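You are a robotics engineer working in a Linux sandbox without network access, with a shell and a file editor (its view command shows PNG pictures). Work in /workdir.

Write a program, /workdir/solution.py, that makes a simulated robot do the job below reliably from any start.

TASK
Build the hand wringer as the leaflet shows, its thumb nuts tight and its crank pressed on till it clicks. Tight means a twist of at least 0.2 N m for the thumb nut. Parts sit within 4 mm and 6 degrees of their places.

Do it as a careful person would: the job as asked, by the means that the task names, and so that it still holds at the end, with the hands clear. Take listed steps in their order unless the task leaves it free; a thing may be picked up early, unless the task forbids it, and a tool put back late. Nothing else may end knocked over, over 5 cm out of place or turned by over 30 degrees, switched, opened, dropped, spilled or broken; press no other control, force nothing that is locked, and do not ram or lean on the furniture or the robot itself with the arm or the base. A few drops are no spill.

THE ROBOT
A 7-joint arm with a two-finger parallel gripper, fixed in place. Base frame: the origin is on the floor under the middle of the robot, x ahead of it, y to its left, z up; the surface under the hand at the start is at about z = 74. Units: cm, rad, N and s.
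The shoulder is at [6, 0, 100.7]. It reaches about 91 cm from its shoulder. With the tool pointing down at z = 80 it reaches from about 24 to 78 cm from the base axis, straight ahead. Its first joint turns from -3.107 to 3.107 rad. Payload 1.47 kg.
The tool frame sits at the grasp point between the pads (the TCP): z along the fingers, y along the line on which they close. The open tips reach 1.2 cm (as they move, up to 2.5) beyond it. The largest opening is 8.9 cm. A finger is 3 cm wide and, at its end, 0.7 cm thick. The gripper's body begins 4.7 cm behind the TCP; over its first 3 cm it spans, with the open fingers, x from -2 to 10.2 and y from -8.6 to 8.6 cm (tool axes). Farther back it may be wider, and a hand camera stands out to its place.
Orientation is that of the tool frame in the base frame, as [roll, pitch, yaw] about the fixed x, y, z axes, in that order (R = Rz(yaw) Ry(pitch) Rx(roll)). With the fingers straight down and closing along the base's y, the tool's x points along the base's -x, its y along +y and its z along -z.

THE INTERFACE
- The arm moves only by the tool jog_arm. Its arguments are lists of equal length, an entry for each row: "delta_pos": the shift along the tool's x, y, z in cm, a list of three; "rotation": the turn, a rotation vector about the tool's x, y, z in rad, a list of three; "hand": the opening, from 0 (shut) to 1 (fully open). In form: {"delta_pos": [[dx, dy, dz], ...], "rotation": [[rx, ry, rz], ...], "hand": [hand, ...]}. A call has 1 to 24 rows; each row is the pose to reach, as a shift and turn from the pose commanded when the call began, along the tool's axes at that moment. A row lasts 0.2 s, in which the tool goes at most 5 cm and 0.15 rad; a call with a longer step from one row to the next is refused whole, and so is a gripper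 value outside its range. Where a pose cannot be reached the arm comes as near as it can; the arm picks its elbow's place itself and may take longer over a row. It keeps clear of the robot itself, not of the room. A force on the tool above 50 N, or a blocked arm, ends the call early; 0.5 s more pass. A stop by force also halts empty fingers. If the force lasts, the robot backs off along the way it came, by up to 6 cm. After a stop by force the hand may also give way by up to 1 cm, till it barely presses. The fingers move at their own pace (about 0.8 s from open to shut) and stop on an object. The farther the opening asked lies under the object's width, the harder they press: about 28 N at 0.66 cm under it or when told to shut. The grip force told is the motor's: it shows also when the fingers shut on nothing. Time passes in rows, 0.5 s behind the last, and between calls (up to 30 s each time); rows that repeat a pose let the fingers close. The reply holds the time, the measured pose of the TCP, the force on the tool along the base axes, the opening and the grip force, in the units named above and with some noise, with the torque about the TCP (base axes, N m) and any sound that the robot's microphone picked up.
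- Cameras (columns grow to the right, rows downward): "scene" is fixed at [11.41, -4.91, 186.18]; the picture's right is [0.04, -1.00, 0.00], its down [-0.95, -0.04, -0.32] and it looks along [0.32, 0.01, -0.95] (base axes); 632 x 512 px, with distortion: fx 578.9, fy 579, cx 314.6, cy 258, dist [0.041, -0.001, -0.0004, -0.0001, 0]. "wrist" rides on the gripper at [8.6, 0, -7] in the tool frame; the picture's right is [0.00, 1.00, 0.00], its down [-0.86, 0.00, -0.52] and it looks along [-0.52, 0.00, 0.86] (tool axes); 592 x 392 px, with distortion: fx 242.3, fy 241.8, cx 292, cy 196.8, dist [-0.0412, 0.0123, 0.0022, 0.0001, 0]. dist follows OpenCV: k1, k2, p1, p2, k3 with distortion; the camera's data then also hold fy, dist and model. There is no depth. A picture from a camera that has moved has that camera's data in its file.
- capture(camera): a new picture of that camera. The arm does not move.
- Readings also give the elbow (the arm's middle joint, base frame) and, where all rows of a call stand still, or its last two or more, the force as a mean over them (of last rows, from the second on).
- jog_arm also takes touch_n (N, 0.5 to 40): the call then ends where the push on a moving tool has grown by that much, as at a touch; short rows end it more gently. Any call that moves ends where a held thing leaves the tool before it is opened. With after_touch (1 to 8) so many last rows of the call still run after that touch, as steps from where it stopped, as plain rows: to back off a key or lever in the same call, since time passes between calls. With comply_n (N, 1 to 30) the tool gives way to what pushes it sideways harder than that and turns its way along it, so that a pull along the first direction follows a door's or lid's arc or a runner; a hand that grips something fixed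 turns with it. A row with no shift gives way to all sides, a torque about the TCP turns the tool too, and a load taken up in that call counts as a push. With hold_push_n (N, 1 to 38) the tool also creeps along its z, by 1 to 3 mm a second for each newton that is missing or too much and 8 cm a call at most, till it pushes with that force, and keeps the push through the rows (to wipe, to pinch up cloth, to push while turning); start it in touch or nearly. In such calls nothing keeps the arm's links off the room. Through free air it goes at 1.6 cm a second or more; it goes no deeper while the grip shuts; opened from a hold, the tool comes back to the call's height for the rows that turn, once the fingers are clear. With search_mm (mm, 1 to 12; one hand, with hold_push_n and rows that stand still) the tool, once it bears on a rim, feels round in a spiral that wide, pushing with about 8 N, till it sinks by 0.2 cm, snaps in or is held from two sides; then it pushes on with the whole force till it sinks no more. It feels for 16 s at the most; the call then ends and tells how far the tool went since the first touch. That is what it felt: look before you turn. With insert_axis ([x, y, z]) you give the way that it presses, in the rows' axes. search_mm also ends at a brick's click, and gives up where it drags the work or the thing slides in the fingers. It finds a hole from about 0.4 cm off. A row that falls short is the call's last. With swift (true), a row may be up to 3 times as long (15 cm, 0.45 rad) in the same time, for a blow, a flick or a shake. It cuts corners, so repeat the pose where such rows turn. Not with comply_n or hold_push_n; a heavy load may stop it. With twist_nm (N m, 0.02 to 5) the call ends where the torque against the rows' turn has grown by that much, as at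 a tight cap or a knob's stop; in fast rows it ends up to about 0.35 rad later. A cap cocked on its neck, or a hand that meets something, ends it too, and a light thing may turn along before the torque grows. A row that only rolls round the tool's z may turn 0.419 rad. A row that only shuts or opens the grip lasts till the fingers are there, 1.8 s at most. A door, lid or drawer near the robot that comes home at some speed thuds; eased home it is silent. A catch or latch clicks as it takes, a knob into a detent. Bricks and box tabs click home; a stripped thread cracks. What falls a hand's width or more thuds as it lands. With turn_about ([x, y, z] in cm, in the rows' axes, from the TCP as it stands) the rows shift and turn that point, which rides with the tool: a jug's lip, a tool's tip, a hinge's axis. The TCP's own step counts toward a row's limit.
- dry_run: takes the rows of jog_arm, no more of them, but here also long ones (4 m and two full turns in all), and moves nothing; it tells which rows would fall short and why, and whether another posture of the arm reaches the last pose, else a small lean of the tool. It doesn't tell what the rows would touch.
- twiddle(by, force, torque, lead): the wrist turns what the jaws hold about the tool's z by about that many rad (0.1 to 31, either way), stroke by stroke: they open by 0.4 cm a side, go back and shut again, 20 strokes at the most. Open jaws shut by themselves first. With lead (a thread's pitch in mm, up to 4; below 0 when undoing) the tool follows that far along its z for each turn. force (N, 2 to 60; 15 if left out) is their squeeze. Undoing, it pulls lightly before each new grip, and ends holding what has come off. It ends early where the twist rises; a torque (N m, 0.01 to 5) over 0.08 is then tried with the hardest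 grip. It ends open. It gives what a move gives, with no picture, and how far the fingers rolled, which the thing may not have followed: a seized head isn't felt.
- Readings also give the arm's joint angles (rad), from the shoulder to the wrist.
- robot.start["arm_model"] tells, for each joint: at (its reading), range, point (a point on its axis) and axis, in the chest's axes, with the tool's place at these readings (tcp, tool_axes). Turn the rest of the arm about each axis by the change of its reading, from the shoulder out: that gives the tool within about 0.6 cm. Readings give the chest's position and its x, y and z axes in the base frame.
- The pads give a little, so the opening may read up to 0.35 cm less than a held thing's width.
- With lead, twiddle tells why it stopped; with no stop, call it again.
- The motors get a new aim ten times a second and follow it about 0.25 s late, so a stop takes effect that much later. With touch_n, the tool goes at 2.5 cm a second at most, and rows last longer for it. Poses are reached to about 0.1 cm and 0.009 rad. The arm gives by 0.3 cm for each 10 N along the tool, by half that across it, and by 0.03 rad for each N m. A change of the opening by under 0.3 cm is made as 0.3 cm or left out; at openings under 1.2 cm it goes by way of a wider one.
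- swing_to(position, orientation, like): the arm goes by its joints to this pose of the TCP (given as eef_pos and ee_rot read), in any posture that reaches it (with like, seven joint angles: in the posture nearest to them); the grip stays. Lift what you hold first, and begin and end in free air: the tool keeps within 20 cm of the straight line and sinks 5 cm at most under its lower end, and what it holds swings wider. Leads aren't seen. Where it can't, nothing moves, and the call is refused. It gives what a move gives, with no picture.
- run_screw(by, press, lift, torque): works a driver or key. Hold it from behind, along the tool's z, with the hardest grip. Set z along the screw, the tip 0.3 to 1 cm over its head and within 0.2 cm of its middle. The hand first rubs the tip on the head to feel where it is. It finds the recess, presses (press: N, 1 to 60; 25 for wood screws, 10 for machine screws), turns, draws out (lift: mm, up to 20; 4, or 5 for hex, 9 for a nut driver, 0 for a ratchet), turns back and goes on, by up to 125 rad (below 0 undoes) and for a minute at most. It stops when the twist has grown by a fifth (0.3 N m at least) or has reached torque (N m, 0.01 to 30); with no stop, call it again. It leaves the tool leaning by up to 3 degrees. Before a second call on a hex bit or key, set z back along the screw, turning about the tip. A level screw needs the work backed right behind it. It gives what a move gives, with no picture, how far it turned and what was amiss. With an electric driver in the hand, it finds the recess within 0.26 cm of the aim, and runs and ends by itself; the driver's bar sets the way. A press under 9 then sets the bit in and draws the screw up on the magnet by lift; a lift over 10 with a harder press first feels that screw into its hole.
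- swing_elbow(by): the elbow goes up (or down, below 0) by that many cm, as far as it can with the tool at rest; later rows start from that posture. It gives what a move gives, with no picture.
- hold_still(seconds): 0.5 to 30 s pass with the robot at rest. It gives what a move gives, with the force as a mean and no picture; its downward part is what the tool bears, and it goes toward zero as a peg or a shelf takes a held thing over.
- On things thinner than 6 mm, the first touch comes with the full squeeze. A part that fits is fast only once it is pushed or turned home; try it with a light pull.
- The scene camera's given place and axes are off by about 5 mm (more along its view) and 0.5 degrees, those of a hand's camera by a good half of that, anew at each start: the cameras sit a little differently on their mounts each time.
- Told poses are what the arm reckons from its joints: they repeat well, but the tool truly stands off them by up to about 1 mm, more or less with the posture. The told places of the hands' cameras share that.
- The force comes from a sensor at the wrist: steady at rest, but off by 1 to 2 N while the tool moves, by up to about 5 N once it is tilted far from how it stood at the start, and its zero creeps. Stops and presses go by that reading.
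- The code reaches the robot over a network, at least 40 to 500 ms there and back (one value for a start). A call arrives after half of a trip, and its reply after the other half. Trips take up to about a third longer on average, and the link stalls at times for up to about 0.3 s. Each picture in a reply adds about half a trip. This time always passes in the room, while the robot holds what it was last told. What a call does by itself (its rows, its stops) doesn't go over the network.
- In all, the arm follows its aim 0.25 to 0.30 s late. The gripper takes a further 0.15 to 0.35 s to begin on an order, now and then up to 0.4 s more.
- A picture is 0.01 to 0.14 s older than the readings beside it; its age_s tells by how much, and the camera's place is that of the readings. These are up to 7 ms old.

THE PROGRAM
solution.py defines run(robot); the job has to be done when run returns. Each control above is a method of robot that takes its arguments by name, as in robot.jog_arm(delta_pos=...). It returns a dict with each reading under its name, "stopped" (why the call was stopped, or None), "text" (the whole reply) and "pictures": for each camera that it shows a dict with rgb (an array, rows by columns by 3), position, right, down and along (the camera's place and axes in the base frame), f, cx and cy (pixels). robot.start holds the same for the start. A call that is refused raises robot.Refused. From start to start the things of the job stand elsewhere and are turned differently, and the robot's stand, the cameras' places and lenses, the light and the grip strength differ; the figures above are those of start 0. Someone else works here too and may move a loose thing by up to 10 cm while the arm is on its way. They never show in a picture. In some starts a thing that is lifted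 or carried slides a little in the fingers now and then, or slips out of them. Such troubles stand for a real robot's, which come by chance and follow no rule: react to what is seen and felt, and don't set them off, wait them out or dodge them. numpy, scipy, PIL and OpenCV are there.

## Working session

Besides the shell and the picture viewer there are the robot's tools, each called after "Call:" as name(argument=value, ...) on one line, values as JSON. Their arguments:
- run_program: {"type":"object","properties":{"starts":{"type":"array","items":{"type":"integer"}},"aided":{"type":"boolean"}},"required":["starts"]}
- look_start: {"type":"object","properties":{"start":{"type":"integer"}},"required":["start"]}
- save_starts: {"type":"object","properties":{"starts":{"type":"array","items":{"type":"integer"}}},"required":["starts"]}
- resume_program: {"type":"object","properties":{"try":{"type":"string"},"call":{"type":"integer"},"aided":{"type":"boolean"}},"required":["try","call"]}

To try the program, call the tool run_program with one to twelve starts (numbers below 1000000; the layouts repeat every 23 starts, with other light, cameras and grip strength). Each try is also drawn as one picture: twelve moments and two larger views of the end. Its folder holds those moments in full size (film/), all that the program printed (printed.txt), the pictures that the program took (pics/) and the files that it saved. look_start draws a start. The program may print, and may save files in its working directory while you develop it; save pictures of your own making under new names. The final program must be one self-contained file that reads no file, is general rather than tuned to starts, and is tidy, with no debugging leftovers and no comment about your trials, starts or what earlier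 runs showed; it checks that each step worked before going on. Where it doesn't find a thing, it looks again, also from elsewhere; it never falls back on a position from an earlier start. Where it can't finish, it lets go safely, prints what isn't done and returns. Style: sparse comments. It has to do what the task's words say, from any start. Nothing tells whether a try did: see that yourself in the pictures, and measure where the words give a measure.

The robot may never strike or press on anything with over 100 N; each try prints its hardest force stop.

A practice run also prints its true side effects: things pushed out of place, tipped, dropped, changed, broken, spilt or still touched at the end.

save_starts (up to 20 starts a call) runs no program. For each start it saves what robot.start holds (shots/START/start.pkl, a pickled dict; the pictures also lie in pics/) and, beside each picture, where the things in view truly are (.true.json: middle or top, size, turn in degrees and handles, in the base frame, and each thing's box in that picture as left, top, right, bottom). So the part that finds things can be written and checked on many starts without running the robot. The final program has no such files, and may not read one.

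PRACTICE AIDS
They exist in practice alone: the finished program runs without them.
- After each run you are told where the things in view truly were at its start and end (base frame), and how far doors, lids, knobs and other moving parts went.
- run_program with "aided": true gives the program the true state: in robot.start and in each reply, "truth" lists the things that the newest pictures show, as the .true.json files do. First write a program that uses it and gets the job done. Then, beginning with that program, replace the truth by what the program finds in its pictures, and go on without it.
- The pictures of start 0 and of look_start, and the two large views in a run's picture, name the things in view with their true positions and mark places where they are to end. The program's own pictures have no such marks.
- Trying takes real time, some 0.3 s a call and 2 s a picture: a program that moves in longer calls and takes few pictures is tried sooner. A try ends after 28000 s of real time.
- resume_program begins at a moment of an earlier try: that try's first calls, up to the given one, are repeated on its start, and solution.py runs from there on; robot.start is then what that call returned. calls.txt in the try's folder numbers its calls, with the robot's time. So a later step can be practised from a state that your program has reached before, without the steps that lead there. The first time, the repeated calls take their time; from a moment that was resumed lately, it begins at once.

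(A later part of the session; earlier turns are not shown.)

```bash
cd /workdir && cat src/k_plan.py
```

```text
Take = collections.namedtuple("Take", "cost grasp width opening")
Put = collections.namedtuple("Put", "cost goal drop opening away")
# A pose for a part, the heights from which it may be let go, and the hand's way in and out as shifts from there.
Goal = collections.namedtuple("Goal", "cost pose drops way")
THREADED = (PEDESTAL, WOOD, PRESSURE, SPRING, BRIDGE)
STAND_OFF = 2.5
LEANS = [sign * lean for lean in (0, 12, 21, 30, 37, 45, 60) for sign in (1, -1)][1:]
PAD = np.array([(x, 0.0, -z) for x in np.arange(-1.3, 1.31, 0.2) for z in np.arange(0.15, 2.8, 0.2)])


def closings(thing, grip):
    """The directions, in the part's axes, along which the fingers may close, each with the way down."""
    kind, up = thing.kind, thing.T[2, :3]
    if grip.across is not None:
        lines = [s * np.eye(3)[grip.across] for s in (1, -1)]
        downs = np.vstack([np.eye(3), -np.eye(3)])
        return [(y, downs[(downs @ up + 9 * np.abs(downs @ y)).argmin()]) for y in lines if abs(y @ up) < 0.45]
    axis = np.eye(3)[kind.axis]
    if abs(axis @ up) > 0.7:
        down = -axis * np.sign(axis @ up)
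        return [(flat(a), down) for a in np.radians(np.arange(0, 360, 15))]
    y = unit(np.cross(axis, up))
    return [(s * y, unit(np.cross(axis, y))) for s in (1, -1)]


def hold_cost(kind, grasp, width):
    """How poor a grip is: by the pads' area on the part and their distance from its middle."""
    X = apply(grasp, PAD + [0, 0, tip(width)])
    gaps = np.array([kind.distance(X + s * width / 2 * grasp[:3, 1]) for s in (-1, 1)])
    touch = gaps < (0.04 + gaps.min(1, keepdims=True))
    if gaps.min() < -0.2 or gaps.min(1).max() > 0.15 or touch.sum(1).min() < 5:
        return np.inf
    lever = np.linalg.norm(np.mean([X[t].mean(0) for t in touch], axis=0) - kind.middle)
    return 12 / touch.sum(1).min() + (0.12 * lever if kind.radius < 8 else 0.0)


def lean_cost(down):
    return (np.arccos(np.clip(down, -1, 1)) / 0.8) ** 2


def grasps(thing):
    """All ways to grip the thing as it lies: (cost, tool pose in its axes, width), cheapest first."""
    kind, up, found = thing.kind, thing.T[2, :3], []
    floor = (kind.hull @ up).min() + 0.25
    for grip in kind.grips:
        for (y, down), lean in itertools.product(closings(thing, grip), LEANS):
            z = turn(y * math.radians(lean)) @ down
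            x = np.cross(y, z)
            for spot, (i, side), depth in itertools.product(grip.spots, enumerate(grip.sideways), grip.deeper):
                point = np.array(spot) + side * x + depth * z
                point = point + unit(up - y * (up @ y)) * max(0.0, floor - point @ up + 1.5 * abs(x @ up))
                grasp = pose(point - z * tip(grip.width), np.c_[x, y, z])
                cost = hold_cost(kind, grasp, grip.width) + lean_cost(-z @ up) + 0.15 * (i > 0) + 2 * abs(y @ up)
                if cost < np.inf and -z @ up > 0.4:
                    found.append((cost + (grip.width > 8), grasp, grip.width))
    return sorted(found, key=lambda f: f[0])


def centred(grasp, slack=0.25):
    """Whether the tool's axis is the part's, as it must be to screw a nut on."""
    return grasp[2, 2] < -0.997 and np.linalg.norm(apply(inv(grasp), UP)[:2]) < slack


def suits(kind, grasp):
    """Whether a part that is held like this can be fitted: the crank is pressed on by hub and handle together."""
    return centred(grasp) if kind is NUT else kind is not CRANK or abs(grasp[2, 1]) > 0.9


def variants(kind, T):
    """All poses in which the part looks as it does at T."""
    turns = [np.eye(3)] if kind.axis is None else [turn(np.eye(3)[kind.axis] * a) for a in np.radians(range(0, 360, 15))]
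    pivot = kind.middle if kind.axis != 0 else np.zeros(3)
    return [T @ pose(pivot - R @ pivot, R) for R in (twin @ spin for twin in kind.twins for spin in turns)]


def rise_for(kind, seat):
    """How far over its seat a part is clear of the rods."""
    return 6.0 if kind is CRANK else ROD_TOP + 1.0 - seat[2, 3] - kind.hull[:, 2].min()


def upward(height):
    return np.linspace(0, height, int(height / 1.7) + 2)[:, None] * UP


def clear_of(thing, T, width):
    """How far over the gripping pose T the fingers are well clear of the thing."""
    return max(5.0, apply(thing.T, thing.kind.hull)[:, 2].max() + 2.5 - apply(T, (0, 0, tip(width)))[2])


def flips(kind, R):
    """How many quarter turns a part with axes R lacks to stand as it does in the wringer."""
    if kind.axis == 0 or kind is CRANK:
        return 0
    return round(math.acos(np.clip(max(R[2] @ twin[2] for twin in kind.twins), -1, 1)) / (math.pi / 2))


class Planner:
    """Chooses how to take a part and how to put it down."""

    def __init__(self, arm, world):
        self.arm, self.world, self.snags, self.postures = arm, world, [], {}

    def posture(self, T):
        cell = 1.5 if np.linalg.norm(T[:3, 3] - self.arm.kin.shoulder) < 67 else 0.2
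        key = np.rint(T[:3] / [0.05, 0.05, 0.05, cell]).astype(int).tobytes(), cell
        if key not in self.postures:
            self.postures[key] = self.arm.kin.stretch(T)
        return self.postures[key]

    def way_in(self, T, width, way, thing, taking):
        """The cost of coming along `way` to T and closing or opening there, and the opening for it."""
        least = -0.3 if taking else 0.1
        shut = self.world.clearance(placed(moved(T, way[0]), hand_balls(round(width, 1))), [thing], 0.6)
        best, opening = -1.0, None
        for extra in (1.4, 0.7, 0.5) if shut > least else ():
            trial = round(min(OPEN, width + extra), 1)
            balls = np.vstack([placed(moved(T, shift), hand_balls(trial)) for shift in way])
            gap = min(shut, self.world.clearance(balls, [] if taking else [thing], 0.6))
            if gap > best + 0.02:
                best, opening = gap, trial
            if gap >= min(shut, extra / 2 - 0.1, 0.35):
                break
        squeeze = 10 * max(0.0, 0.12 - best) * (1 + len(self.snags))
        return (2.5 * (0.6 - best) + squeeze if best > least else np.inf), opening

    def reach_cost(self, T, way, thing):
        """How awkward T and the end of its way are for the arm; poses like those that failed cost more."""
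        q = self.posture(T)
        if q is None or self.world.clearance(self.arm.kin.links(q), [thing], 1.5) < 1.5:
            return np.inf
        postures = [q] + [self.posture(moved(T, shift)) for shift in way[[way[:, 2].argmax(), -1]]]
        if any(p is None for p in postures):
            return np.inf
        strain = max(np.maximum(0, [abs(p[6]) - 1.9, abs(p[6]) - 2.76, 0.95 - p[3], 0.62 - p[3], p[3] - 3.0, -0.6 - p[1]])
                     @ [0.4, 5.0, 1.0, 10.0, 10.0, 3.0] for p in postures)
        snags = sum(all(np.less(apart(T, snag), (1.2, 0.25))) for snag in self.snags)
        return np.abs(q) @ [0, 0, 0.3, 0, 0.2, 0, 0.15] + strain + 1.5 * snags

    def put(self, thing, grasp, width, goals, bound=np.inf):
        """The best way to one of the goals with this grasp; None if there is none."""
        P = np.array([goal.pose for goal in goals]).reshape(-1, 4, 4) @ grasp
        costs = np.array([goal.cost for goal in goals]) + 0.6 * lean_cost(-P[:, 2, 2])
        costs[P[:, 2, 2] > -0.25] = np.inf
        balls = hand_balls(round(width, 1))
        lowest = (P[:, 2, :3] @ balls[:, :3].T - balls[:, 3]).min(1) + P[:, 2, 3]
        best = None
        for i in np.argsort(costs):
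            for drop in goals[i].drops:
                cost = costs[i] + 0.7 * drop
                if cost >= bound or lowest[i] + drop < TABLE + 0.1:
                    continue
                way = np.maximum(goals[i].way, (-np.inf, -np.inf, drop))
                tight, opening = self.way_in(P[i], width, way, thing, False)
                if cost + tight < bound:
                    cost += tight + self.reach_cost(P[i], way, thing)
                    if cost < bound:
                        best, bound = Put(cost, goals[i].pose, drop, opening, way[-1]), cost - 0.1
                    break
        return best

    def plan(self, thing, goals, fitting):
        """The best way to take the thing to one of the goals, as (Take, Put); None if there is none."""
        best, bound = None, 12.0 if fitting else 20.0
        for cost, grasp, width in grasps(thing):
            if cost >= bound:
                break
            if fitting and not suits(thing.kind, grasp):
                continue
            T = thing.T @ grasp
            way = upward(clear_of(thing, T, width))
            tight, opening = self.way_in(T, width, way, thing, True)
            cost += tight + (self.reach_cost(T, way, thing) if cost + tight < bound else 0.0)
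            put = self.put(thing, grasp, width, goals, bound - cost) if cost < bound else None
            if put:
                best, bound = (Take(cost, grasp, width, opening), put), cost + put.cost - 0.1
            elif best:
                # The longer the search goes on, the more another plan has to gain.
                bound -= 0.008 if cost < bound else 0.002
        return best

    def seat_goals(self, kind, seat):
        """The ways for a part to sit at its seat, which is given in the bed's axes."""
        T = self.world.of(BED)[0].T @ seat
        rise = rise_for(kind, seat)
        if kind is not CRANK:
            drops = [d for d in (0, 0.4, 0.8, 1.5, 2.5, 4.5) if d == 0 or (kind in THREADED and d < rise - 2.5)]
            return [Goal(0.0, V, drops, upward(rise)) for V in variants(kind, T)]
        way_in = np.vstack([STAND_OFF / 2 * T[:3, 0], upward(rise) + STAND_OFF * T[:3, 0]])
        others, goals = [t for t in self.world.things if t.kind in (CRANK, DRIVE)], []
        for angle, side in itertools.product((1.57, 1.25, 1.9, 0.95, 2.2), (1, -1)):
            V = T @ pose(R=rx(side * angle))
            if self.world.clearance(specks(np.vstack(apply(V, kind.skin) + way_in[:, None])), others) > 0:
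                way_out = upward(rise)[:, 2:] * side * V[:3, 1]
                goals.append(Goal(float(angle > 1.6), V, [0], np.vstack([way_out[:1], way_in, way_out])))
        return goals

    def handle_grip(self, crank):
        """The best tool pose for closing on the handle of the hanging crank; None if there is none."""
        options, way = [], upward(8)
        for yaw, lean, tilt in itertools.product((0, math.pi), (0, -0.2, -0.4, 0.15), (0, 0.35, -0.35)):
            R = rx(tilt) @ ry(-lean) @ downward(yaw)
            T = crank.T @ pose(np.array([4.9, 0, -4.6]) + R[:, 2] * (0.6 - tip(2.0)), R)
            tight = max(self.way_in(T, width, way, crank, True)[0] for width in (2.1, 6.6))
            options.append((tight + self.reach_cost(T, way, crank) + abs(tilt) + 0.5 * abs(lean), T))
        cost, T = min(options, key=lambda option: option[0])
        return T if cost < np.inf else None

    def drag(self, pan):
        """Where closed fingers go into the pan and how they move to give it room; None if it has enough."""
        def room(shift):
            T = moved(pan.T, shift * across)
            return self.world.clearance(np.vstack([placed(T @ grasp, hand_balls(7.0)), placed(T, rim)]), [pan], 0.3)

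        across, rim = unit(pan.T[:3, 1] * [1, 1, 0]), specks(PAN.points * [1, 1, 0] + 0.6 * UP)
        for _, grasp, _ in grasps(pan):
            T = moved(pan.T @ grasp, 0.4 * UP)
            if self.reach_cost(T, upward(5), pan) < np.inf:
                shift = max(np.arange(-2.4, 2.5, 0.3), key=lambda s: room(s) - 0.02 * abs(s))
                return (T, across * (shift + 1.9 * np.sign(shift))) if room(shift) > room(0) + 0.2 else None
        return None

    def clutter(self, thing):
        """Points on everything else that stands on the boards or near them."""
        return np.vstack([apply(t.T, t.kind.studs if t.kind in BOARDS else t.kind.skin)
                          for t in self.world.things if t is not thing])

    def free_spots(self, thing, clutter):
        """The roomiest places on the boards for setting a part down."""
        X = np.array([apply(board.T, (x, y, BOARD)) for board in self.world.things if board.kind in BOARDS
                      for x in np.arange(-12, 13, 3.0) for y in np.arange(-9, 10, 3.0)]).reshape(-1, 3)
        room = np.linalg.norm(X[:, None, :2] - clutter[:, :2], axis=2).min(1).clip(0, thing.kind.radius + 8)
        merit = room - 0.25 * np.abs(np.linalg.norm((X - self.arm.kin.shoulder)[:, :2], axis=1) - 50)
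        spots = []
        for i in np.argsort(-merit):
            if room[i] > min(thing.kind.radius + 1, 5) and all(np.linalg.norm(X[i] - s) > 7 for s in spots):
                spots.append(X[i])
        return spots[:3]

    def rest_goals(self, thing):
        """Ways to set a part down in the open: upright, or else lying with its top towards the robot."""
        kind, clutter, goals = thing.kind, self.clutter(thing), []
        for (rank, spot), rest, yaw in itertools.product(enumerate(self.free_spots(thing, clutter)), kind.rests,
                                                         np.radians(range(0, 360, 45))):
            out = heading(spot - self.arm.kin.shoulder)
            T = kind.resting(rz(out + yaw) @ rest, spot, spot[2])
            if Thing(kind, T).distance(clutter).min() > 1.0:
                away = 1 + min(flat(out) @ T[:3, :3] @ twin[:, 2] for twin in kind.twins)
                left = flips(kind, rest)
                cost = 0.3 * rank + (left > 0) * (3 + 2 * away + 6 * (left >= flips(kind, thing.T[:3, :3])))
                upright = kind.axis is not None and abs(rest[2, kind.axis]) > 0.9
                goals += [Goal(cost, V, (0, 0.4, 0.8), upward(4)) for V in variants(kind, T)[::24 if upright else 1]]
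        return goals
```

```bash
cd /workdir && cat src/l_job.py
```

```text
ENDS, AXLE, PITCH, TIGHT = (-ROD_X, ROD_X), 7.1, 1.25, 0.3
RODS = ((-ROD_X, -ROD_Y), (ROD_X, ROD_Y), (-ROD_X, ROD_Y), (ROD_X, -ROD_Y))
# The leaflet's steps: each part with its seat in the bed's axes.
STEPS = [(kind, pose(place)) for kind, places in (
    (PAN, [(0, 0, BED_TOP)]),
    (PEDESTAL, [(x, 0, BED_TOP) for x in ENDS]),
    (DRIVE, [(0, 0, AXLE)]),
    (WOOD, [(x, 0, AXLE) for x in ENDS]),
    (IDLE, [(0, 0, 11.2)]),
    (PRESSURE, [(x, 0, 11.2) for x in ENDS]),
    (SPRING, [(x, y, 13.0) for x, y in RODS]),
    (BRIDGE, [(0, 0, 15.4)]),
    (NUT, [(x, y, 16.2) for x, y in RODS]),
    (CRANK, [(COLLAR, 0, AXLE)])) for place in places]
NUDGES = 0.12 * np.array([(0, 0), (0, 0), (1, 0), (-1, 0), (0, 1), (0, -1)])


class Job:
    def __init__(self, robot):
        self.robot, self.world = robot, World()
        self.arm = Arm(robot, self.world)
        self.sight = Sight(robot, self.arm, self.world)
        self.planner = Planner(self.arm, self.world)
        self.todo, self.origin, self.target, self.lost = list(STEPS), None, None, None
        self.drags = 0

    @property
    def bed(self):
        return self.world.of(BED)[0]

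    def build(self):
        self.sight.survey()
        self.choose_end()
        while self.todo:
            self.step(*self.todo[0])
            self.todo.pop(0)

    def choose_end(self):
        """Turns the bed's axes so that the crank comes to the end where there is more room for it."""
        crank = Thing(CRANK, pose(R=CRANK.rests[0]))
        options = []
        for T in (self.bed.T, self.bed.T @ pose(R=rz(math.pi))):
            wringer = World()
            wringer.things = [Thing(BED, T)] + [Thing(kind, T @ seat) for kind, seat in STEPS[:-1]]
            wringer.things += [t for t in self.world.things if t.kind in SCENERY]
            planner, hanging = Planner(self.arm, wringer), Thing(CRANK, T @ STEPS[-1][1])
            goals = planner.seat_goals(*STEPS[-1])
            puts = [(cost, planner.put(crank, grasp, width, goals))
                    for cost, grasp, width in grasps(crank) if suits(CRANK, grasp)]
            cost = min((cost + put.cost for cost, put in puts if put), default=20.0)
            options.append((cost + 3.0 * (planner.handle_grip(hanging) is None), T))
        self.world.move_bed(min(options, key=lambda option: option[0])[1])

    def step(self, kind, seat):
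        """Brings one part to its seat, starting over after a mishap."""
        self.planner.snags, why = [], "it cannot be turned the right way"
        for _ in range(10):
            try:
                self.target = None
                self.recover()
                if self.fetch(kind, seat):
                    return
            except Lost as lost:
                self.lost, why = lost.thing, lost
            except Trouble as trouble:
                self.planner.snags += [] if self.target is None else [self.target]
                why = trouble
        raise Failure(why)

    def recover(self):
        """Empties the hand, and looks for a part that has been lost."""
        arm, lost = self.arm, self.lost
        if arm.load:
            self.lay_aside()
        if lost:
            self.world.things.remove(lost)
            self.lost, self.world.dropped = None, True
            arm.line(moved(arm.aim, 4 * UP), step=1.0, rest=8)
            arm.grip(OPEN)
            self.sight.look_around(lost.kind, lost.middle)
            if len(self.world.of(lost.kind)) < lost.kind.count:
                self.sight.search([lost.kind])

    def find(self, kind):
        """A loose part of this kind, freshly seen from close by."""
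        def merit(thing):
            snags = sum(np.linalg.norm(T[:2, 3] - thing.middle[:2]) < 3 for T in self.planner.snags)
            return thing.score + 0.5 * (self.bed.beyond(thing.middle[:2]) < 0) - 0.3 * snags

        for _ in range(12):
            guess = max((t for t in self.world.loose() if t.kind is kind), key=merit, default=None)
            self.arm.grip(OPEN)
            if guess is None:
                self.sight.search([kind])
                continue
            thing = self.sight.look(guess)
            if thing:
                return thing
            if len(self.world.of(kind)) < kind.count:
                self.sight.look_around(kind, guess.middle)
        raise Trouble(f"the {kind.name} was not found")

    def fetch(self, kind, seat):
        """Takes a part to its seat; False if it, or a neighbour, first had to be set down elsewhere."""
        planner, thing = self.planner, self.find(kind)
        self.target = thing.T
        drag = kind is PAN and self.drags < 3 and planner.drag(thing)
        if drag:
            self.drag(*drag)
            return False
        plan = planner.plan(thing, planner.seat_goals(kind, seat), fitting=True)
        if plan:
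            self.pick(thing, plan[0])
            self.mount(seat, plan[1])
            return True
        gaps = {t: t.distance(apply(thing.T, kind.skin)).min() for t in self.world.loose() if t is not thing}
        options = []
        for mover in [thing] + sorted((t for t in gaps if gaps[t] < 4), key=gaps.get):
            plan = planner.plan(mover, planner.rest_goals(mover), fitting=False)
            if plan:
                options.append((plan[0].cost + 4 * (mover is not thing and mover.kind.radius > 8), mover, *plan))
                if options[-1][0] < 5:
                    break
        if not options:
            raise Trouble(f"the {kind.name} cannot be gripped")
        _, mover, take, put = min(options, key=lambda option: option[0])
        self.pick(mover, take)
        self.set_down(put)
        planner.snags.append(self.target)
        return False

    def drag(self, T, shift):
        """Slides the pan from inside, away from what leaves no room for a finger beside it."""
        arm = self.arm
        self.drags += 1
        arm.travel(moved(T, 6 * UP))
        arm.grip(0)
        if arm.line(T, step=0.5, touch_n=4):
            arm.line(moved(T, shift), step=0.3, rest=1, touch_n=6)
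            arm.line(moved(arm.aim, -1.2 * unit(shift)))
        arm.line(moved(arm.aim, 6 * UP))

    def pick(self, thing, take):
        arm, name = self.arm, thing.kind.name
        T = self.target = thing.T @ take.grasp
        rise = UP * clear_of(thing, T, take.width)
        arm.grip(take.opening)
        arm.travel(moved(T, rise))
        if not self.sight.confirm(thing):
            raise Trouble(f"the {name} has been moved")
        T = thing.T @ take.grasp
        if arm.line(moved(T, 0.6 * UP), step=1.0, touch_n=5):
            arm.line(T, step=0.2, rest=1, touch_n=5)
        if arm.T[2, 3] < T[2, 3] + 0.25:
            arm.grip(0)
        if arm.opening or abs(arm.width - take.width) > 0.35:
            arm.grip(take.opening)
            arm.line(moved(T, rise), step=1.5)
            raise Trouble(f"the {name} was not gripped")
        off = inv(T) @ arm.T
        arm.load, arm.grasp = thing, take.grasp @ pose(off[:3, 3] * [1, 0, 1], ry(rotvec(off[:3, :3])[1]))
        self.origin = thing.T
        self.sight.memorise()
        arm.line(moved(arm.aim, rise), step=1.5)

    def set_down(self, put):
        arm = self.arm
        self.target = put.goal @ arm.grasp
        arm.travel(moved(self.target, 4 * UP))
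        self.sight.check_load(self.sight.snap())
        T = put.goal @ arm.grasp
        arm.line(moved(T, 4 * UP))
        if arm.line(moved(T, UP), step=0.5, touch_n=4):
            arm.line(moved(T, UP * (put.drop - 0.1)), step=0.15, touch_n=4)
        arm.release(put.opening)
        arm.line(moved(arm.aim, 6 * UP))

    def lay_aside(self):
        """Puts the held part down in the open; a long one goes back where it came from."""
        arm = self.arm
        goals = self.planner.rest_goals(arm.load)
        if arm.load.kind.radius > 8:
            goals.append(Goal(-2.0, self.origin, (0, 0.4), upward(4)))
        put = self.planner.put(arm.load, arm.grasp, arm.width, goals)
        if not put:
            raise Trouble(f"there is no place to put the {arm.load.kind.name} down")
        self.set_down(put)

    def line_up(self, seat, put, offset):
        """Measures the held part and the bed from `offset` off the seat; gives the way to put it there."""
        arm, load, searched = self.arm, self.arm.load, False
        for _ in range(4):
            self.target = put.goal @ arm.grasp
            arm.travel(moved(self.target, self.bed.T[:3, :3] @ offset))
            local = inv(self.bed.T) @ put.goal
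            view = self.sight.snap()
            known = self.sight.check_load(view)
            if not self.sight.track_bed([view]) and not searched:
                self.sight.find_bed()
                searched = True
            goals = self.planner.seat_goals(load.kind, seat)
            same = min(goals, key=lambda goal: apart(goal.pose, self.bed.T @ local)[1])
            put = (self.planner.put(load, arm.grasp, arm.width, [same])
                   or self.planner.put(load, arm.grasp, arm.width, goals))
            if not known or not put or (load.kind is NUT and not centred(arm.grasp, 0.45)):
                raise Trouble(f"the {load.kind.name} has slid in the fingers")
            far, angle = apart(moved(put.goal @ arm.grasp, self.bed.T[:3, :3] @ offset), arm.T)
            if far < 0.5 and angle < 0.05:
                return put
        raise Trouble(f"the {load.kind.name} cannot be lined up")

    def mount(self, seat, put):
        """Fits the held part at its seat, aiming a little differently after each miss."""
        arm, thing = self.arm, self.arm.load
        kind, rise = thing.kind, rise_for(thing.kind, seat)
        offset, across = (np.array([STAND_OFF, 0, 0]), [1, 2]) if kind is CRANK else (rise * UP, [0, 1])
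        fit = {CRANK: self.press_on, NUT: self.start_thread}.get(kind, self.lower)
        for shift in NUDGES:
            put = self.line_up(seat, put, offset)
            T = moved(put.goal @ arm.grasp, self.bed.T[:3, across] @ shift)
            if fit(T, seat, put.drop) and self.finish(seat, put):
                return
            back = self.bed.T[:3, :3] @ offset
            arm.line(moved(arm.aim, back * (1 - (arm.aim - T)[:3, 3] @ back / (back @ back))), step=1.0)
        raise Trouble(f"the {kind.name} does not go on")

    def finish(self, seat, put):
        """Lets the fitted part go and checks it; if it sits badly, takes it up again and gives False."""
        arm, thing = self.arm, self.arm.load
        kind, again = thing.kind, Take(0.0, arm.grasp, arm.width, put.opening)
        arm.release(put.opening)
        thing.seat = seat if kind is CRANK else inv(self.bed.T) @ put.goal
        thing.T = self.bed.T @ thing.seat
        if kind is NUT:
            self.screw_down(thing, again)
            return True
        arm.line(moved(arm.aim, unit(put.away) * max(6.0, np.linalg.norm(put.away))), step=2.0)
        if kind is CRANK:
            self.hang(thing)
            return True
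        seen = self.sight.check_seat(thing)
        if seen and fits(seen.T, thing.T):
            return True
        thing.seat = None
        if not seen:
            raise Lost(thing)
        thing.T = seen.T
        self.pick(thing, again)
        return False

    def lower(self, T, seat, drop):
        """Lowers the held part to `drop` over the tool pose T, following where it is pushed aside."""
        arm, kind, meet = self.arm, self.arm.load.kind, ROD_TOP - seat[2, 3]
        # Blocks that come down on a roller's shaft keep outward, off its shoulder.
        outward = 0.1 * np.sign(seat[0, 3]) * self.bed.T[:3, 0] * (kind in (WOOD, PRESSURE))
        legs, push = [(1.0, 1.0, outward), (-0.3, 0.12, outward)], 6
        if kind in THREADED:
            legs, push = [(meet + 0.4, 0.3, 0), (meet - 0.7, 0.12, 0)] + legs, 9
        drift = np.zeros(3)
        for tries in range(5):
            if tries:
                self.wiggle(0.3 if kind is BRIDGE else 0.2)
            for height, step, aside in legs:
                goal = moved(T, UP * max(height, drop or height) + aside + drift)
                if (arm.aim - goal)[2, 3] > 0.05 and not arm.line(goal, step=step, rest=1, touch_n=push):
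                    break
            left, push = (arm.T - T)[2, 3], 6
            drift += (arm.T - arm.aim)[:3, 3] * [1, 1, 0]
            if left < drop + 0.35 or np.linalg.norm(drift) > 0.5:
                break
        # A part that is well onto its rods may be left to fall the last bit.
        return left < drop + 0.35 or (kind in THREADED and left < min(drop + 0.9, meet - 1.6))

    def wiggle(self, depth):
        """Lets a part that has caught on an edge sink by `depth` while it is moved to and fro in all directions."""
        arm, middle, poses = self.arm, pose(self.arm.load.middle), []
        for i in range(46):
            shift = 0.25 * math.sin(0.7 * i) * flat(0.27 * i) + UP * (0.05 - (depth + 0.05) * i / 45)
            poses.append(middle @ pose(shift, rz(0.008 * math.sin(0.42 * i))) @ inv(middle) @ arm.T)
        arm.rows(poses)

    def start_thread(self, T, seat, _):
        """Sets the held nut on its rod's tip and gives it a quarter turn; False if it does not get there."""
        arm, meet = self.arm, ROD_TOP - seat[2, 3]
        axis = pose((T @ inv(arm.grasp))[:3, 3])
        if not arm.line(moved(T, UP * (meet + 0.4)), rest=2, touch_n=5):
            return False
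        if arm.line(moved(T, UP * (meet - 0.6)), step=0.06, touch_n=3):
            return False
        arm.rows([axis @ pose(-UP * 0.1 * PITCH * a / (2 * math.pi), rz(-a)) @ inv(axis) @ arm.aim
                  for a in np.arange(0.1, 1.55, 0.1)])
        arm.line(moved(arm.aim, -0.2 * UP), step=0.05, touch_n=3)
        return True

    def screw_down(self, nut, take):
        """Runs a started nut down to its seat, till it is both felt to be tight and seen to be down."""
        arm = self.arm
        for _ in range(3):
            home = nut.T @ take.grasp
            home = pose([*nut.middle[:2], home[2, 3]], downward(heading(-home[:3, 0])))
            tight = self.tighten(home, np.clip((arm.aim - home)[2, 3], 0.0, 1.0))
            arm.grip(take.opening)
            arm.line(moved(arm.aim, 6 * UP), step=2.0)
            seen = self.sight.check_seat(nut)
            if tight and (not seen or (seen.T - nut.T)[2, 3] < 0.5):
                return
            if not seen:
                raise Lost(nut)
            arm.travel(moved(home, 2.5 * UP))
            arm.line(moved(home, 0.3 * UP), touch_n=5)
        raise Failure("a thumb nut does not come tight")

    def tighten(self, home, left):
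        """Turns the nut that stands `left` over its seat; True once the twist has risen to TIGHT."""
        arm = self.arm
        arm.line(moved(home, left * UP))
        for _ in range(4):
            arm.twiddle(31, torque=TIGHT, lead=PITCH)
            if "rose to the torque" in arm.stopped or "on nothing" in arm.stopped:
                break
            left = max(0.0, left - arm.reply["fingers rolled"] * 0.1 * PITCH / (2 * math.pi))
            arm.line(moved(arm.aim, UP * (left - (arm.aim - home)[2, 3])), rest=1, touch_n=5)
        return "rose to the torque" in arm.stopped

    def press_on(self, T, *_):
        """Pushes the held crank onto the stub; True at the click."""
        arm, out = self.arm, self.bed.T[:3, 0]
        arm.line(moved(T, 1.8 * out), rest=2)
        idle = arm.force @ out
        for left in np.arange(1.6, -1.3, -0.2):
            arm.line(moved(T, left * out), rest=3)
            if "snap" in arm.heard or "click" in arm.heard:
                arm.line(moved(arm.T, 0.03 * out))
                return True
            if arm.force @ out - idle > (8 if left > 0.7 else 30):
                break
        return False

    def hang(self, crank):
        """Closes the fingers on the crank's handle, which shows that it is on and makes it hang straight."""
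        arm, T = self.arm, self.planner.handle_grip(crank)
        arm.grip(7.3)
        if T is None or not arm.get_to(moved(T, 8 * UP)):
            return
        if arm.line(T, step=0.5, touch_n=4):
            arm.grip(0)
        felt = arm.width > 1.0
        arm.grip(max(3.5, arm.opening))
        arm.line(moved(T, 8 * UP), step=1.0)
        if not felt:
            raise Lost(crank)

    def leave(self):
        """Lets go of whatever is still held and lifts the hand clear."""
        arm = self.arm
        with contextlib.suppress(Trouble):
            if arm.load:
                self.lay_aside()
        with contextlib.suppress(Trouble):
            if arm.load:
                arm.line(moved(arm.aim, UP * (TABLE - arm.aim[2, 3])), step=0.5, touch_n=4)
        arm.release(max(arm.opening, arm.width + 1.4 * (arm.opening == 0)))
        G, _ = arm.gate(arm.aim, TABLE + ROD_TOP + 12)
        arm.line(moved(arm.aim, 8 * UP) if G is None else G)


def run(robot):
    job = Job(robot)
    try:
        job.build()
    except (Trouble, Failure, robot.Refused) as why:
        print(f"Not done ({why}): " + ", ".join(kind.name for kind, _ in job.todo))
    job.leave()
```

```bash
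cd /workdir && cat src/a_base.py src/h_world.py; cat tmp/t50.py; cat tmp/sim.py
```

```text
import collections
import contextlib
import copy
import functools
import itertools
import math

import cv2
import numpy as np
from scipy import ndimage
from scipy.spatial.transform import Rotation

UP = np.array([0.0, 0.0, 1.0])
TABLE, BOARD, BED_TOP = 74.0, 0.9, 2.1
ROD_X, ROD_Y, ROD_TOP, COLLAR = 11.5, 3.0, 17.05, 15.1
OPEN = 8.88
CAMERA = np.array([8.625, 0.0, -7.0])
CAMERA_TILT = 0.5434


class Trouble(Exception):
    """An attempt did not work."""


class Failure(Exception):
    """A step cannot be done."""


def unit(v):
    v = np.asarray(v, float)
    return v / (np.linalg.norm(v, axis=-1, keepdims=True) + 1e-12)


def wrap(a, period=2 * math.pi):
    return (a + period / 2) % period - period / 2


def turn(w):
    return cv2.Rodrigues(np.asarray(w, float))[0]


def rotvec(R):
    return Rotation.from_matrix(R).as_rotvec()


def rx(a):
    return turn([a, 0, 0])


def ry(a):
    return turn([0, a, 0])


def rz(a):
    return turn([0, 0, a])


def pose(p=(0, 0, 0), R=None):
    T = np.eye(4)
    T[:3, 3] = p
    if R is not None:
        T[:3, :3] = R
    return T


def inv(T):
    return pose(-T[:3, :3].T @ T[:3, 3], T[:3, :3].T)


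def apply(T, X):
    return np.asarray(X, float) @ T[:3, :3].T + T[:3, 3]


def moved(T, d):
    return pose(T[:3, 3] + d, T[:3, :3])


def between(A, B, f):
    return pose(A[:3, 3] + f * (B[:3, 3] - A[:3, 3]), A[:3, :3] @ turn(f * rotvec(A[:3, :3].T @ B[:3, :3])))


def apart(A, B):
    return np.linalg.norm(A[:3, 3] - B[:3, 3]), np.linalg.norm(rotvec(A[:3, :3].T @ B[:3, :3]))


def heading(v):
    return math.atan2(v[1], v[0])


def flat(a):
    return np.array([math.cos(a), math.sin(a), 0.0])


def downward(yaw, lean=0.0):
    """Tool axes with the camera facing `yaw` and the fingers leaning that way by `lean`."""
    return rz(yaw) @ ry(-lean) @ np.diag([-1.0, 1.0, -1.0])


LENS = pose(CAMERA, ry(-CAMERA_TILT) @ rz(math.pi / 2))


def tip(opening):
    """How far the fingertips reach beyond the TCP."""
    return math.sqrt(5.47 ** 2 - (opening / 2 - 0.9) ** 2) - 2.96


@functools.lru_cache(maxsize=None)
def hand_balls(opening):
    """The gripper as balls [x, y, z, radius] in the tool's axes."""
    w, t, balls = opening / 2, tip(opening), []

    def grid(xs, ys, zs, radius):
        balls.extend((x, side * y, z, radius) for x in xs for y in ys for z in zs for side in (-1, 1))

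    def link(a, b, radius):
        for f in (0.25, 0.5, 0.75, 1.0):
            grid((-0.6, 0.6), [a[0] + f * (b[0] - a[0])], [a[1] + f * (b[1] - a[1])], radius)

    grid(np.linspace(-1.5, 1.5, 7), (w, w + 0.7), [t], 0.0)
    grid(np.linspace(-1.15, 1.15, 5), [w + 0.35], t - np.linspace(0.35, 3.55, 6), 0.35)
    grid((-0.35, 0.35), [w + 1.0], t - np.linspace(1.35, 3.9, 4), 0.5)
    knuckle, bulge = (w + 1.0, t - 4.5), (min(w + 4.2, 7.8), t - 7.2)
    grid((-0.65, 0.65), [knuckle[0]], [knuckle[1]], 0.65)
    link(knuckle, (2.0, -7.4), 0.7)
    link(knuckle, bulge, 0.8)
    link(bulge, (3.5, -9.0), 0.8)
    grid((-1.2, -0.05, 1.1, 2.2), np.linspace(0.5, 4.3, 5), [-5.5], 0.8)
    grid((-0.9, 0.5, 1.9), np.linspace(0.7, 4.0, 3), [-7.0], 1.1)
    grid((-1.7, 1.7), (1.0, 3.1), (-10.0, -12.5, -15.0), 2.1)
    grid([-4.1], [0.9], (-9.4, -10.6), 1.3)
    for x, z in ((-2.8, -6.6), (-3.9, -7.6), (-5.0, -8.6)):
        grid([x], (0.55, 1.6), [z], 0.7)
    grid([9.3], [0.6], [-7.9], 1.9)
    link((0.5, -12.0), (0.5, -22.0), 4.2)
    balls.extend((x, 0.0, z, 1.5) for x, z in ((5.0, -11.5), (7.3, -10.0)))
    return np.array(balls)


class World:
    """What stands on the table, as last seen."""

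    def __init__(self):
        self.things, self.dropped = [], False

    def of(self, kind):
        return [t for t in self.things if t.kind is kind]

    def loose(self):
        return [t for t in self.things if t.kind in PARTS and t.seat is None]

    def levels(self, kind, xy):
        """The heights at which a kind may lie, each with the cells where it may."""
        boards = [t for t in self.things if t.kind in BOARDS]
        if kind not in PARTS:
            return [(TABLE, True)]
        slack = min(2.0, 0.4 * kind.radius)
        on_bed = [(TABLE + BED_TOP, bed.beyond(xy) < 0) for bed in self.of(BED) if self.dropped]
        if len(boards) < len(BOARDS):
            return [(TABLE, True), (TABLE + BOARD, True)] + on_bed
        out = np.min([b.beyond(xy) for b in boards], axis=0)
        return [(TABLE, out > -slack), (TABLE + BOARD, out < slack)] + on_bed

    @staticmethod
    def propped(thing, others):
        """Whether a tilted thing stands on something and leans on something."""
        X = apply(thing.T, thing.kind.skin)
        low = X[:, 2].min()
        X = X[X[:, 2] > low + 0.35]
        return low > TABLE - 0.25 and any(o.distance(X).min() < 0.2 for o in others)

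    def settle(self, thing, views, others, close):
        """Fits a guess to the pictures: level first, then free to tilt if that suits clearly better."""
        kind, (x, y, _, _, _, spin) = thing.kind, np.eye(6)
        upright = kind.axis is not None and abs(thing.T[2, kind.axis]) > 0.9
        for half, n in [(1.6, 13), (0.5, 9)] if kind.radius > 8 else [(0.45, 9)]:
            spans = [(x, half, n), (y, half, n)] + [(spin, min(0.25, half / kind.radius), n)] * (not upright)
            leap(thing, views, others, lattice(*spans), 5 + 8 * half + 6 * close, 0.5 + half)
        refine(thing, views, others, firmness(1.0, 0.002, 0.05, 0.2), (2, 1.5, 1.5))
        if not judge(thing, views, others):
            return False
        if close and kind in PARTS and thing.score > 0.15 and not (kind is SPRING and upright):
            free = Thing(kind, thing.T)
            refine(free, views, others, firmness(1.0, 0.3, 0.5, 0.2), (7, 6, 5, 4, 3, 3, 2, 2, 1.5))
            if self.propped(free, others) and judge(free, views, others) and free.score > thing.score + 0.05:
                thing.T, thing.score, thing.evidence = free.T, free.score, free.evidence
        return True

    def try_leaning(self, thing, views):
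        """Tips a thing each way, and keeps the lean that suits the pictures much better."""
        kind, R, others = thing.kind, thing.T[:3, :3], [t for t in self.things if t is not thing]
        low = apply(thing.T, kind.hull)[:, 2].min()
        levels = [level for level in (TABLE, TABLE + BOARD, TABLE + BED_TOP) if low - 1.5 < level < low + 0.5]
        axes, best = [axis for axis in R.T if abs(axis[2]) < 0.5], thing
        judge(thing, views, others)
        for axis, angle, level in itertools.product(axes, (0.12, -0.12, 0.28, -0.28), levels):
            guess = Thing(kind, kind.resting(turn(axis * angle) @ R, thing.middle, level))
            refine(guess, views, others, firmness(1.0, 0.3, 0.5, 0.2), (7, 5, 4, 3, 2, 1.5))
            if judge(guess, views, others) and guess.score > max(best.score, thing.score + 0.12):
                best = guess
        thing.T, thing.score = best.T, best.score

    def guess(self, views, kinds, centre, radius, close, firm):
        reach = radius + max(k.radius for k in kinds)
        eyes = np.array([v.eye for v in views])
        span = 150 if kinds == [LEAFLET] else eyes[:, 2].max() - TABLE + 5
        lo = np.maximum(centre - reach, eyes.min(0) - span)[:2]
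        hi = np.minimum(centre + reach, eyes.max(0) + span)[:2]
        scans = functools.lru_cache(maxsize=None)(lambda cell: Scan(views, lo, hi, cell))
        for kind in kinds:
            scan = scans(0.5 if kind.radius > 8 else 0.2 if close else 0.25)
            area = np.linalg.norm(scan.xy - centre[:2], axis=2) < radius
            area &= np.linalg.norm(scan.xy, axis=2) > (55 if kind is LEAFLET else 20)
            guesses = [g for level, cells in self.levels(kind, scan.xy)
                       for g in scan.guesses(kind, level, area & cells, kind.count + 2)]
            guesses = (Thing(kind, T) for _, T in sorted(guesses, key=lambda g: -g[0]))
            guesses = (g for g in guesses if not any(g.clashes(t) for t in firm if t.kind not in BOARDS))
            yield from itertools.islice(guesses, 4 + (3 if close else 5) * kind.count)

    def detect(self, views, kinds, centre, radius, close=False):
        """Looks afresh for things of these kinds within `radius` of `centre`."""
        def fit(thing):
            return self.settle(thing, views, firm + [o for o in old if not o.clashes(thing)], close)

        old = [t for t in self.things if t.kind in kinds and t.seat is None
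               and np.linalg.norm((t.middle - centre)[:2]) < radius]
        firm = [t for t in self.things if t not in old]
        again = [Thing(t.kind, t.T) for t in old]
        in_view = [fit(t) for t in again]
        found = list(itertools.compress(again, in_view))
        found += filter(fit, list(self.guess(views, kinds, centre, radius, close, firm)))
        found += filter(fit, [Thing(t.kind, t.T @ t.kind.lookalike) for t in found
                              if t.score > 0.25 and t.kind.lookalike is not None])
        self.things = firm + [t for t, seen in zip(old, in_view) if not seen]
        for thing in sorted(found, key=lambda t: -t.evidence * (1.1 if t.T[2, 2] > 0.9 else 1)):
            spare = len(self.of(thing.kind)) - thing.kind.count
            if close:
                needed = 0.45 if spare >= 0 and not any(thing.clashes(t) for t in old) else 0.3
            else:
                needed = 0.25 if spare < (2 if thing.kind.count > 2 else 0) else 1.0
            if thing.score > needed and not any(thing.clashes(t) for t in self.things
                                                if (t.kind in BOARDS) == (thing.kind in BOARDS)):
                self.things.append(thing)

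    def clearance(self, balls, skip=(), enough=5.0):
        X = balls[:, :3]
        best = min(enough, (X[:, 2] - balls[:, 3]).min() - TABLE)
        lo, hi = (X - balls[:, 3:]).min(0), (X + balls[:, 3:]).max(0)
        for thing in self.things:
            kind = thing.kind
            if thing not in skip and np.maximum(lo - thing.middle, thing.middle - hi).max() < kind.radius + enough:
                local, radii = apply(inv(thing.T), X), balls[:, 3] + kind.berth
                gap = np.maximum(np.abs(local - kind.middle) - np.ptp(kind.hull, axis=0) / 2, 0)
                near = np.linalg.norm(gap, axis=1) - radii < max(best, 0.01)
                if near.any():
                    best = min(best, (kind.distance(local[near]) - radii[near]).min())
        return best

    def headroom(self, balls):
        """The gap over anything that may have been pushed into the way unseen."""
        floor = TABLE + 4
        for bed in self.of(BED):
            floor = np.where(bed.beyond(balls[:, :2]) - balls[:, 3] < 7, TABLE + ROD_TOP - 1, floor)
        return (balls[:, 2] - balls[:, 3] - floor).min()

    def move_bed(self, T):
        bed = self.of(BED)[0]
        bed.T = T
        for thing in self.things:
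            if thing.seat is not None:
                thing.T = T @ thing.seat


def placed(T, balls):
    return np.c_[apply(T, balls[:, :3]), balls[:, 3]]


def specks(points):
    return np.c_[points, np.zeros(len(points))]
import sys; sys.argv=['x','-']
exec(open('/workdir/tmp/why.py').read())
for n,kind in ((261,NUT),(260,PEDESTAL)):
    job=failed(n,1); P=job.planner
    for t in job.world.loose():
        if t.kind is kind and flips(kind,t.T[:3,:3]):
            print(n,t.middle,'R',t.T[:3,:3].round(1).tolist(),'spots',[s.round(0).tolist() for s in P.free_spots(t,P.clutter(t))], [(b.kind.name,b.middle.round(0).tolist()) for b in job.world.things if b.kind in SCENERY+[BED]])
            goals=[g for g in P.rest_goals(t) if flips(kind,g.pose[:3,:3])<flips(kind,t.T[:3,:3])]
            seen=collections.Counter()
            for cost,g,w in grasps(t):
                T=t.T@g; lean=round(math.degrees(math.acos(-T[2,2]))); way=upward(clear_of(t,T,w))
                if lean<28: continue
                tight,op=P.way_in(T,w,way,t,True)
                if tight==np.inf: seen[lean,w,'tight']+=1; continue
                if P.reach_cost(T,way,t)==np.inf: seen[lean,w,'reach']+=1; continue
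                if seen[lean,w,'noput']+seen[lean,w,'ok']>40: continue
                seen[lean,w,'ok' if P.put(t,g,w,goals) else 'noput']+=1
            print(len(goals),sorted((k,v) for k,v in seen.items() if v))
# kinematic simulation: sim.py SEED world...   (world = start number with fit2.pkl or data.pkl)
__name__='x'
exec(open('/workdir/tmp/rp.py').read())
def world_of(n):
    if n<200:
        d=rundir(n); D=pickle.load(open(d+'/data.pkl','rb')); m,th=pickle.load(open(d+'/fit2.pkl','rb')); st=dict(D['start'])
    else:
        D=data(n); s=[s for s in D['snaps'] if len(s['things'])>10][0]; th=[(t[0],t[1]) for t in s['things']]; st=dict(D['start']); d=rdir(n)
    st['pictures']={c:json.load(open('%s/pics/000_%s.json'%(d,c))) for c in ('wrist','scene')}
    st.setdefault('stopped',None)
    return st,[Thing(KN[a],T) for a,T in th]
NOTES=[]
def note(*a): NOTES.append(' '.join(str(x) for x in a))
class Sim:
    class Refused(Exception): pass
    def __init__(s,st):
        s.start=st; s.kin=Kinematics(st); s.q=np.array(st['joint angles']); s.T=s.aim=T_of(st); s.w=8.88; s.job=None; s.calls=0; s.t=0
        s.q=s.kin.descend(s.T,s.q,s.q,0,True)
    def reply(s,stopped=None):
        s.calls+=1
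        return {'eef_pos':s.T[:3,3].tolist(),'ee_rot':Rotation.from_matrix(s.T[:3,:3]).as_euler('xyz').tolist(),'joint angles':s.q.tolist(),'grip_width':s.w,'ft_force':[0,0,0],'stopped':stopped,'gripper_force':0,'fingers rolled':18}
    def check(s,T,q,what,lim):
        a=s.job.arm; r=a.room(T,q)
        if r<lim: note('CLOSE %.2f'%r,what,sys._getframe(4).f_code.co_name,s.job.todo and s.job.todo[0][0].name)
    def jog_arm(s,delta_pos,rotation,hand,**o):
        A=s.aim; caller=sys._getframe(2).f_code.co_name; prev=A
        for d,r in zip(delta_pos,rotation):
            T=A@pose(d,turn(r)); far,ang=apart(prev,T); assert far<5 and ang<.15,(far,ang); prev=T
            s.t+=max(.2,far/2.5 if 'touch_n' in o else 0)
            q=s.kin.descend(T,s.q,s.q,0.02,True); F=s.kin.forward(q)[0]
            if apart(F,T)[0]>.2 or apart(F,T)[1]>.02:
                note('SHORT',caller,sys._getframe(3).f_code.co_name,q); s.q,s.T,s.aim=q,F,F; return s.reply()
            if np.abs(q-s.q).max()>.6: note('JUMP',caller,s.q,q)
            s.q,s.T,s.aim=q,T,T
            if caller=='steer': s.check(T,q,'steer',0.3)
        s.t+=.7
        s.w=hand[-1]*OPEN if hand[-1]>0 else (s.w if s.job.arm.load else s.job.want)
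        return s.reply()
    def swing_to(s,position,orientation,like):
        s.T=s.aim=pose(position,Rotation.from_euler('xyz',orientation).as_matrix()); s.t+=1+np.abs(s.q-like).max(); s.q=np.array(like)
        if s.q[1]<-.85: note('LOWQ1',s.q,sys._getframe(4).f_code.co_name)
        return s.reply()
    def twiddle(s,**k): s.w=4; s.t+=140; return s.reply('rose to the torque')
Sight.snap=lambda s:1
def _look(s,t):
    v=s.close_views(t)
    if len(v)<2: note('VIEWS',len(v),t.kind.name,t.middle)
    return t
Sight.look=_look; Sight.confirm=lambda s,t:True; Sight.memorise=lambda s:None; Sight.check_load=lambda s,v:True; Sight.track_bed=lambda s,v:True
Sight.check_seat=lambda s,t:t
def _survey(s):
    s.arm.grip(OPEN); th=s.world.things; s.world.things=[]
    v=s.sweep(53, 40, (-48, -24, 0, 24, 48)); s.world.things=th; bed=s.world.of(BED)[0]; facing = s.outward(bed.middle) + math.pi
    near = s.visit(eye_pose(bed.T[:3, 3] + 6 * UP, facing + a, 0.35, 31) for a in (-1.9, 0, 1.9))
    if len(v)<5 or len(near)<2: note('SURVEY',len(v),len(near))
Sight.survey=_survey
def _search(s,k): raise Failure('missing '+k[0].name)
Sight.search=_search
def _fit(s,T,seat,drop): return s.arm.line(moved(T,UP*drop))
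Job.lower=Job.press_on=_fit
def _thread(s,T,seat,_):
    arm=s.arm; arm.line(moved(T,UP*.85)); axis = pose((T @ inv(arm.grasp))[:3, 3])
    arm.rows([axis @ pose(R=rz(-a)) @ inv(axis) @ arm.aim for a in np.arange(0.1, 1.55, 0.1)]); return True
Job.start_thread=_thread
_pick=Job.pick
_hang=Job.hang
def hang(s,c):
    s.want=2.0
    if s.planner.handle_grip(c) is None: note('NO HANDLE GRIP')
    _hang(s,c)
Job.hang=hang
def pick(s,t,take): s.want=take.width; return _pick(s,t,take)
Job.pick=pick
_drag=Job.drag
def drag(s,T,shift):
    s.want=0; _drag(s,T,shift); p=s.world.of(PAN)[0]; p.T=moved(p.T,shift-1.9*unit(shift))
Job.drag=drag
_sd=Job.set_down
def sd(s,put):
    t=s.arm.load; _sd(s,put); t.T=put.goal; note('set down',t.kind.name,'flips',flips(t.kind,t.T[:3,:3]),'drop',put.drop,'%.1f'%put.cost)
Job.set_down=sd
_plan=Planner.plan
def plan(s,t,*a,**k):
    t0=time.process_time(); p=_plan(s,t,*a,**k); dt=time.process_time()-t0
    if not p or dt>12 or p[0].cost+p[1].cost>5.5: note('plan',t.kind.name,'flips',flips(t.kind,t.T[:3,:3]),t.middle.round(0),p and '%.1f+%.1f'%(p[0].cost,p[1].cost),'%.0fs'%dt)
    return p
Planner.plan=plan
_ti=Trouble.__init__
def ti(s,*a): _ti(s,*a); note('!!',a[0],[sys._getframe(i).f_code.co_name for i in (1,2,3)])
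Trouble.__init__=ti
def scatter(job,t,rng,drop):
    w=job.world; k=t.kind; bed=job.bed
    for _ in range(200):
        if drop:
            f=rng.random(); xy=(t.middle+f*(bed.middle-t.middle))[:2]+rng.normal(size=2)*3; R=rz(rng.random()*6.3)@k.rests[rng.integers(len(k.rests))]
        else:
            xy=t.middle[:2]+flat(rng.random()*6.3)[:2]*rng.random()*10; R=rz(rng.normal()*.3)@t.T[:3,:3]
        for lv in (TABLE,TABLE+BOARD):
            T=k.resting(R,xy,lv); X=apply(T,k.skin)
            if lv>TABLE and min(b.beyond(xy) for b in w.things if b.kind in BOARDS)>-1: continue
            if all(o.distance(X).min()>-.02 and Thing(k,T).distance(apply(o.T,o.kind.skin)).min()>-.02 for o in w.things if o is not t):
                t.T=T; return
def simulate(n,seed):
    st,th=world_of(n); r=Sim(st); job=Job(r); r.job=job; job.world.things=th; NOTES.clear(); rng=np.random.default_rng(seed*1000+n); t0=time.process_time()
    for k in PARTS:
        for t in sorted(job.world.of(k),key=lambda t:-t.score)[k.count:]: th.remove(t)
    job.todo=[s for i,s in enumerate(STEPS) if sum(x[0] is s[0] for x in STEPS[:i+1])<=len(job.world.of(s[0]))]
    miss=len(STEPS)-len(job.todo); _step=job.step
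    def step(kind,seat):
        c=[t for t in job.world.loose() if t.kind is kind]
        if seed and rng.random()<.5: scatter(job,c[-1],rng,kind.radius<8 and rng.random()<.7)
        _step(kind,seat)
    job.step=step
    try: job.build(); res='ok'
    except (Trouble,Failure) as e: res='FAIL %s %s'%(e,job.todo[0][0].name); pickle.dump((n,[(t.kind.name,t.T,t.seat) for t in job.world.things]),open('/workdir/tmp/fail_%d_%d.pkl'%(n,seed),'wb'))
    job.leave()
    print('==',n,'layout',n%23,'seed',seed,res,'missing',miss,'calls',r.calls,'t%.0f cpu%.0f'%(r.t,time.process_time()-t0))
    for x,c in collections.Counter(NOTES).items(): print('   ',x[:150],'x%d'%c if c>1 else '')
    sys.stdout.flush()
if sys.argv[1]!='-':
    for n in sys.argv[2:]: simulate(int(n),int(sys.argv[1]))
```

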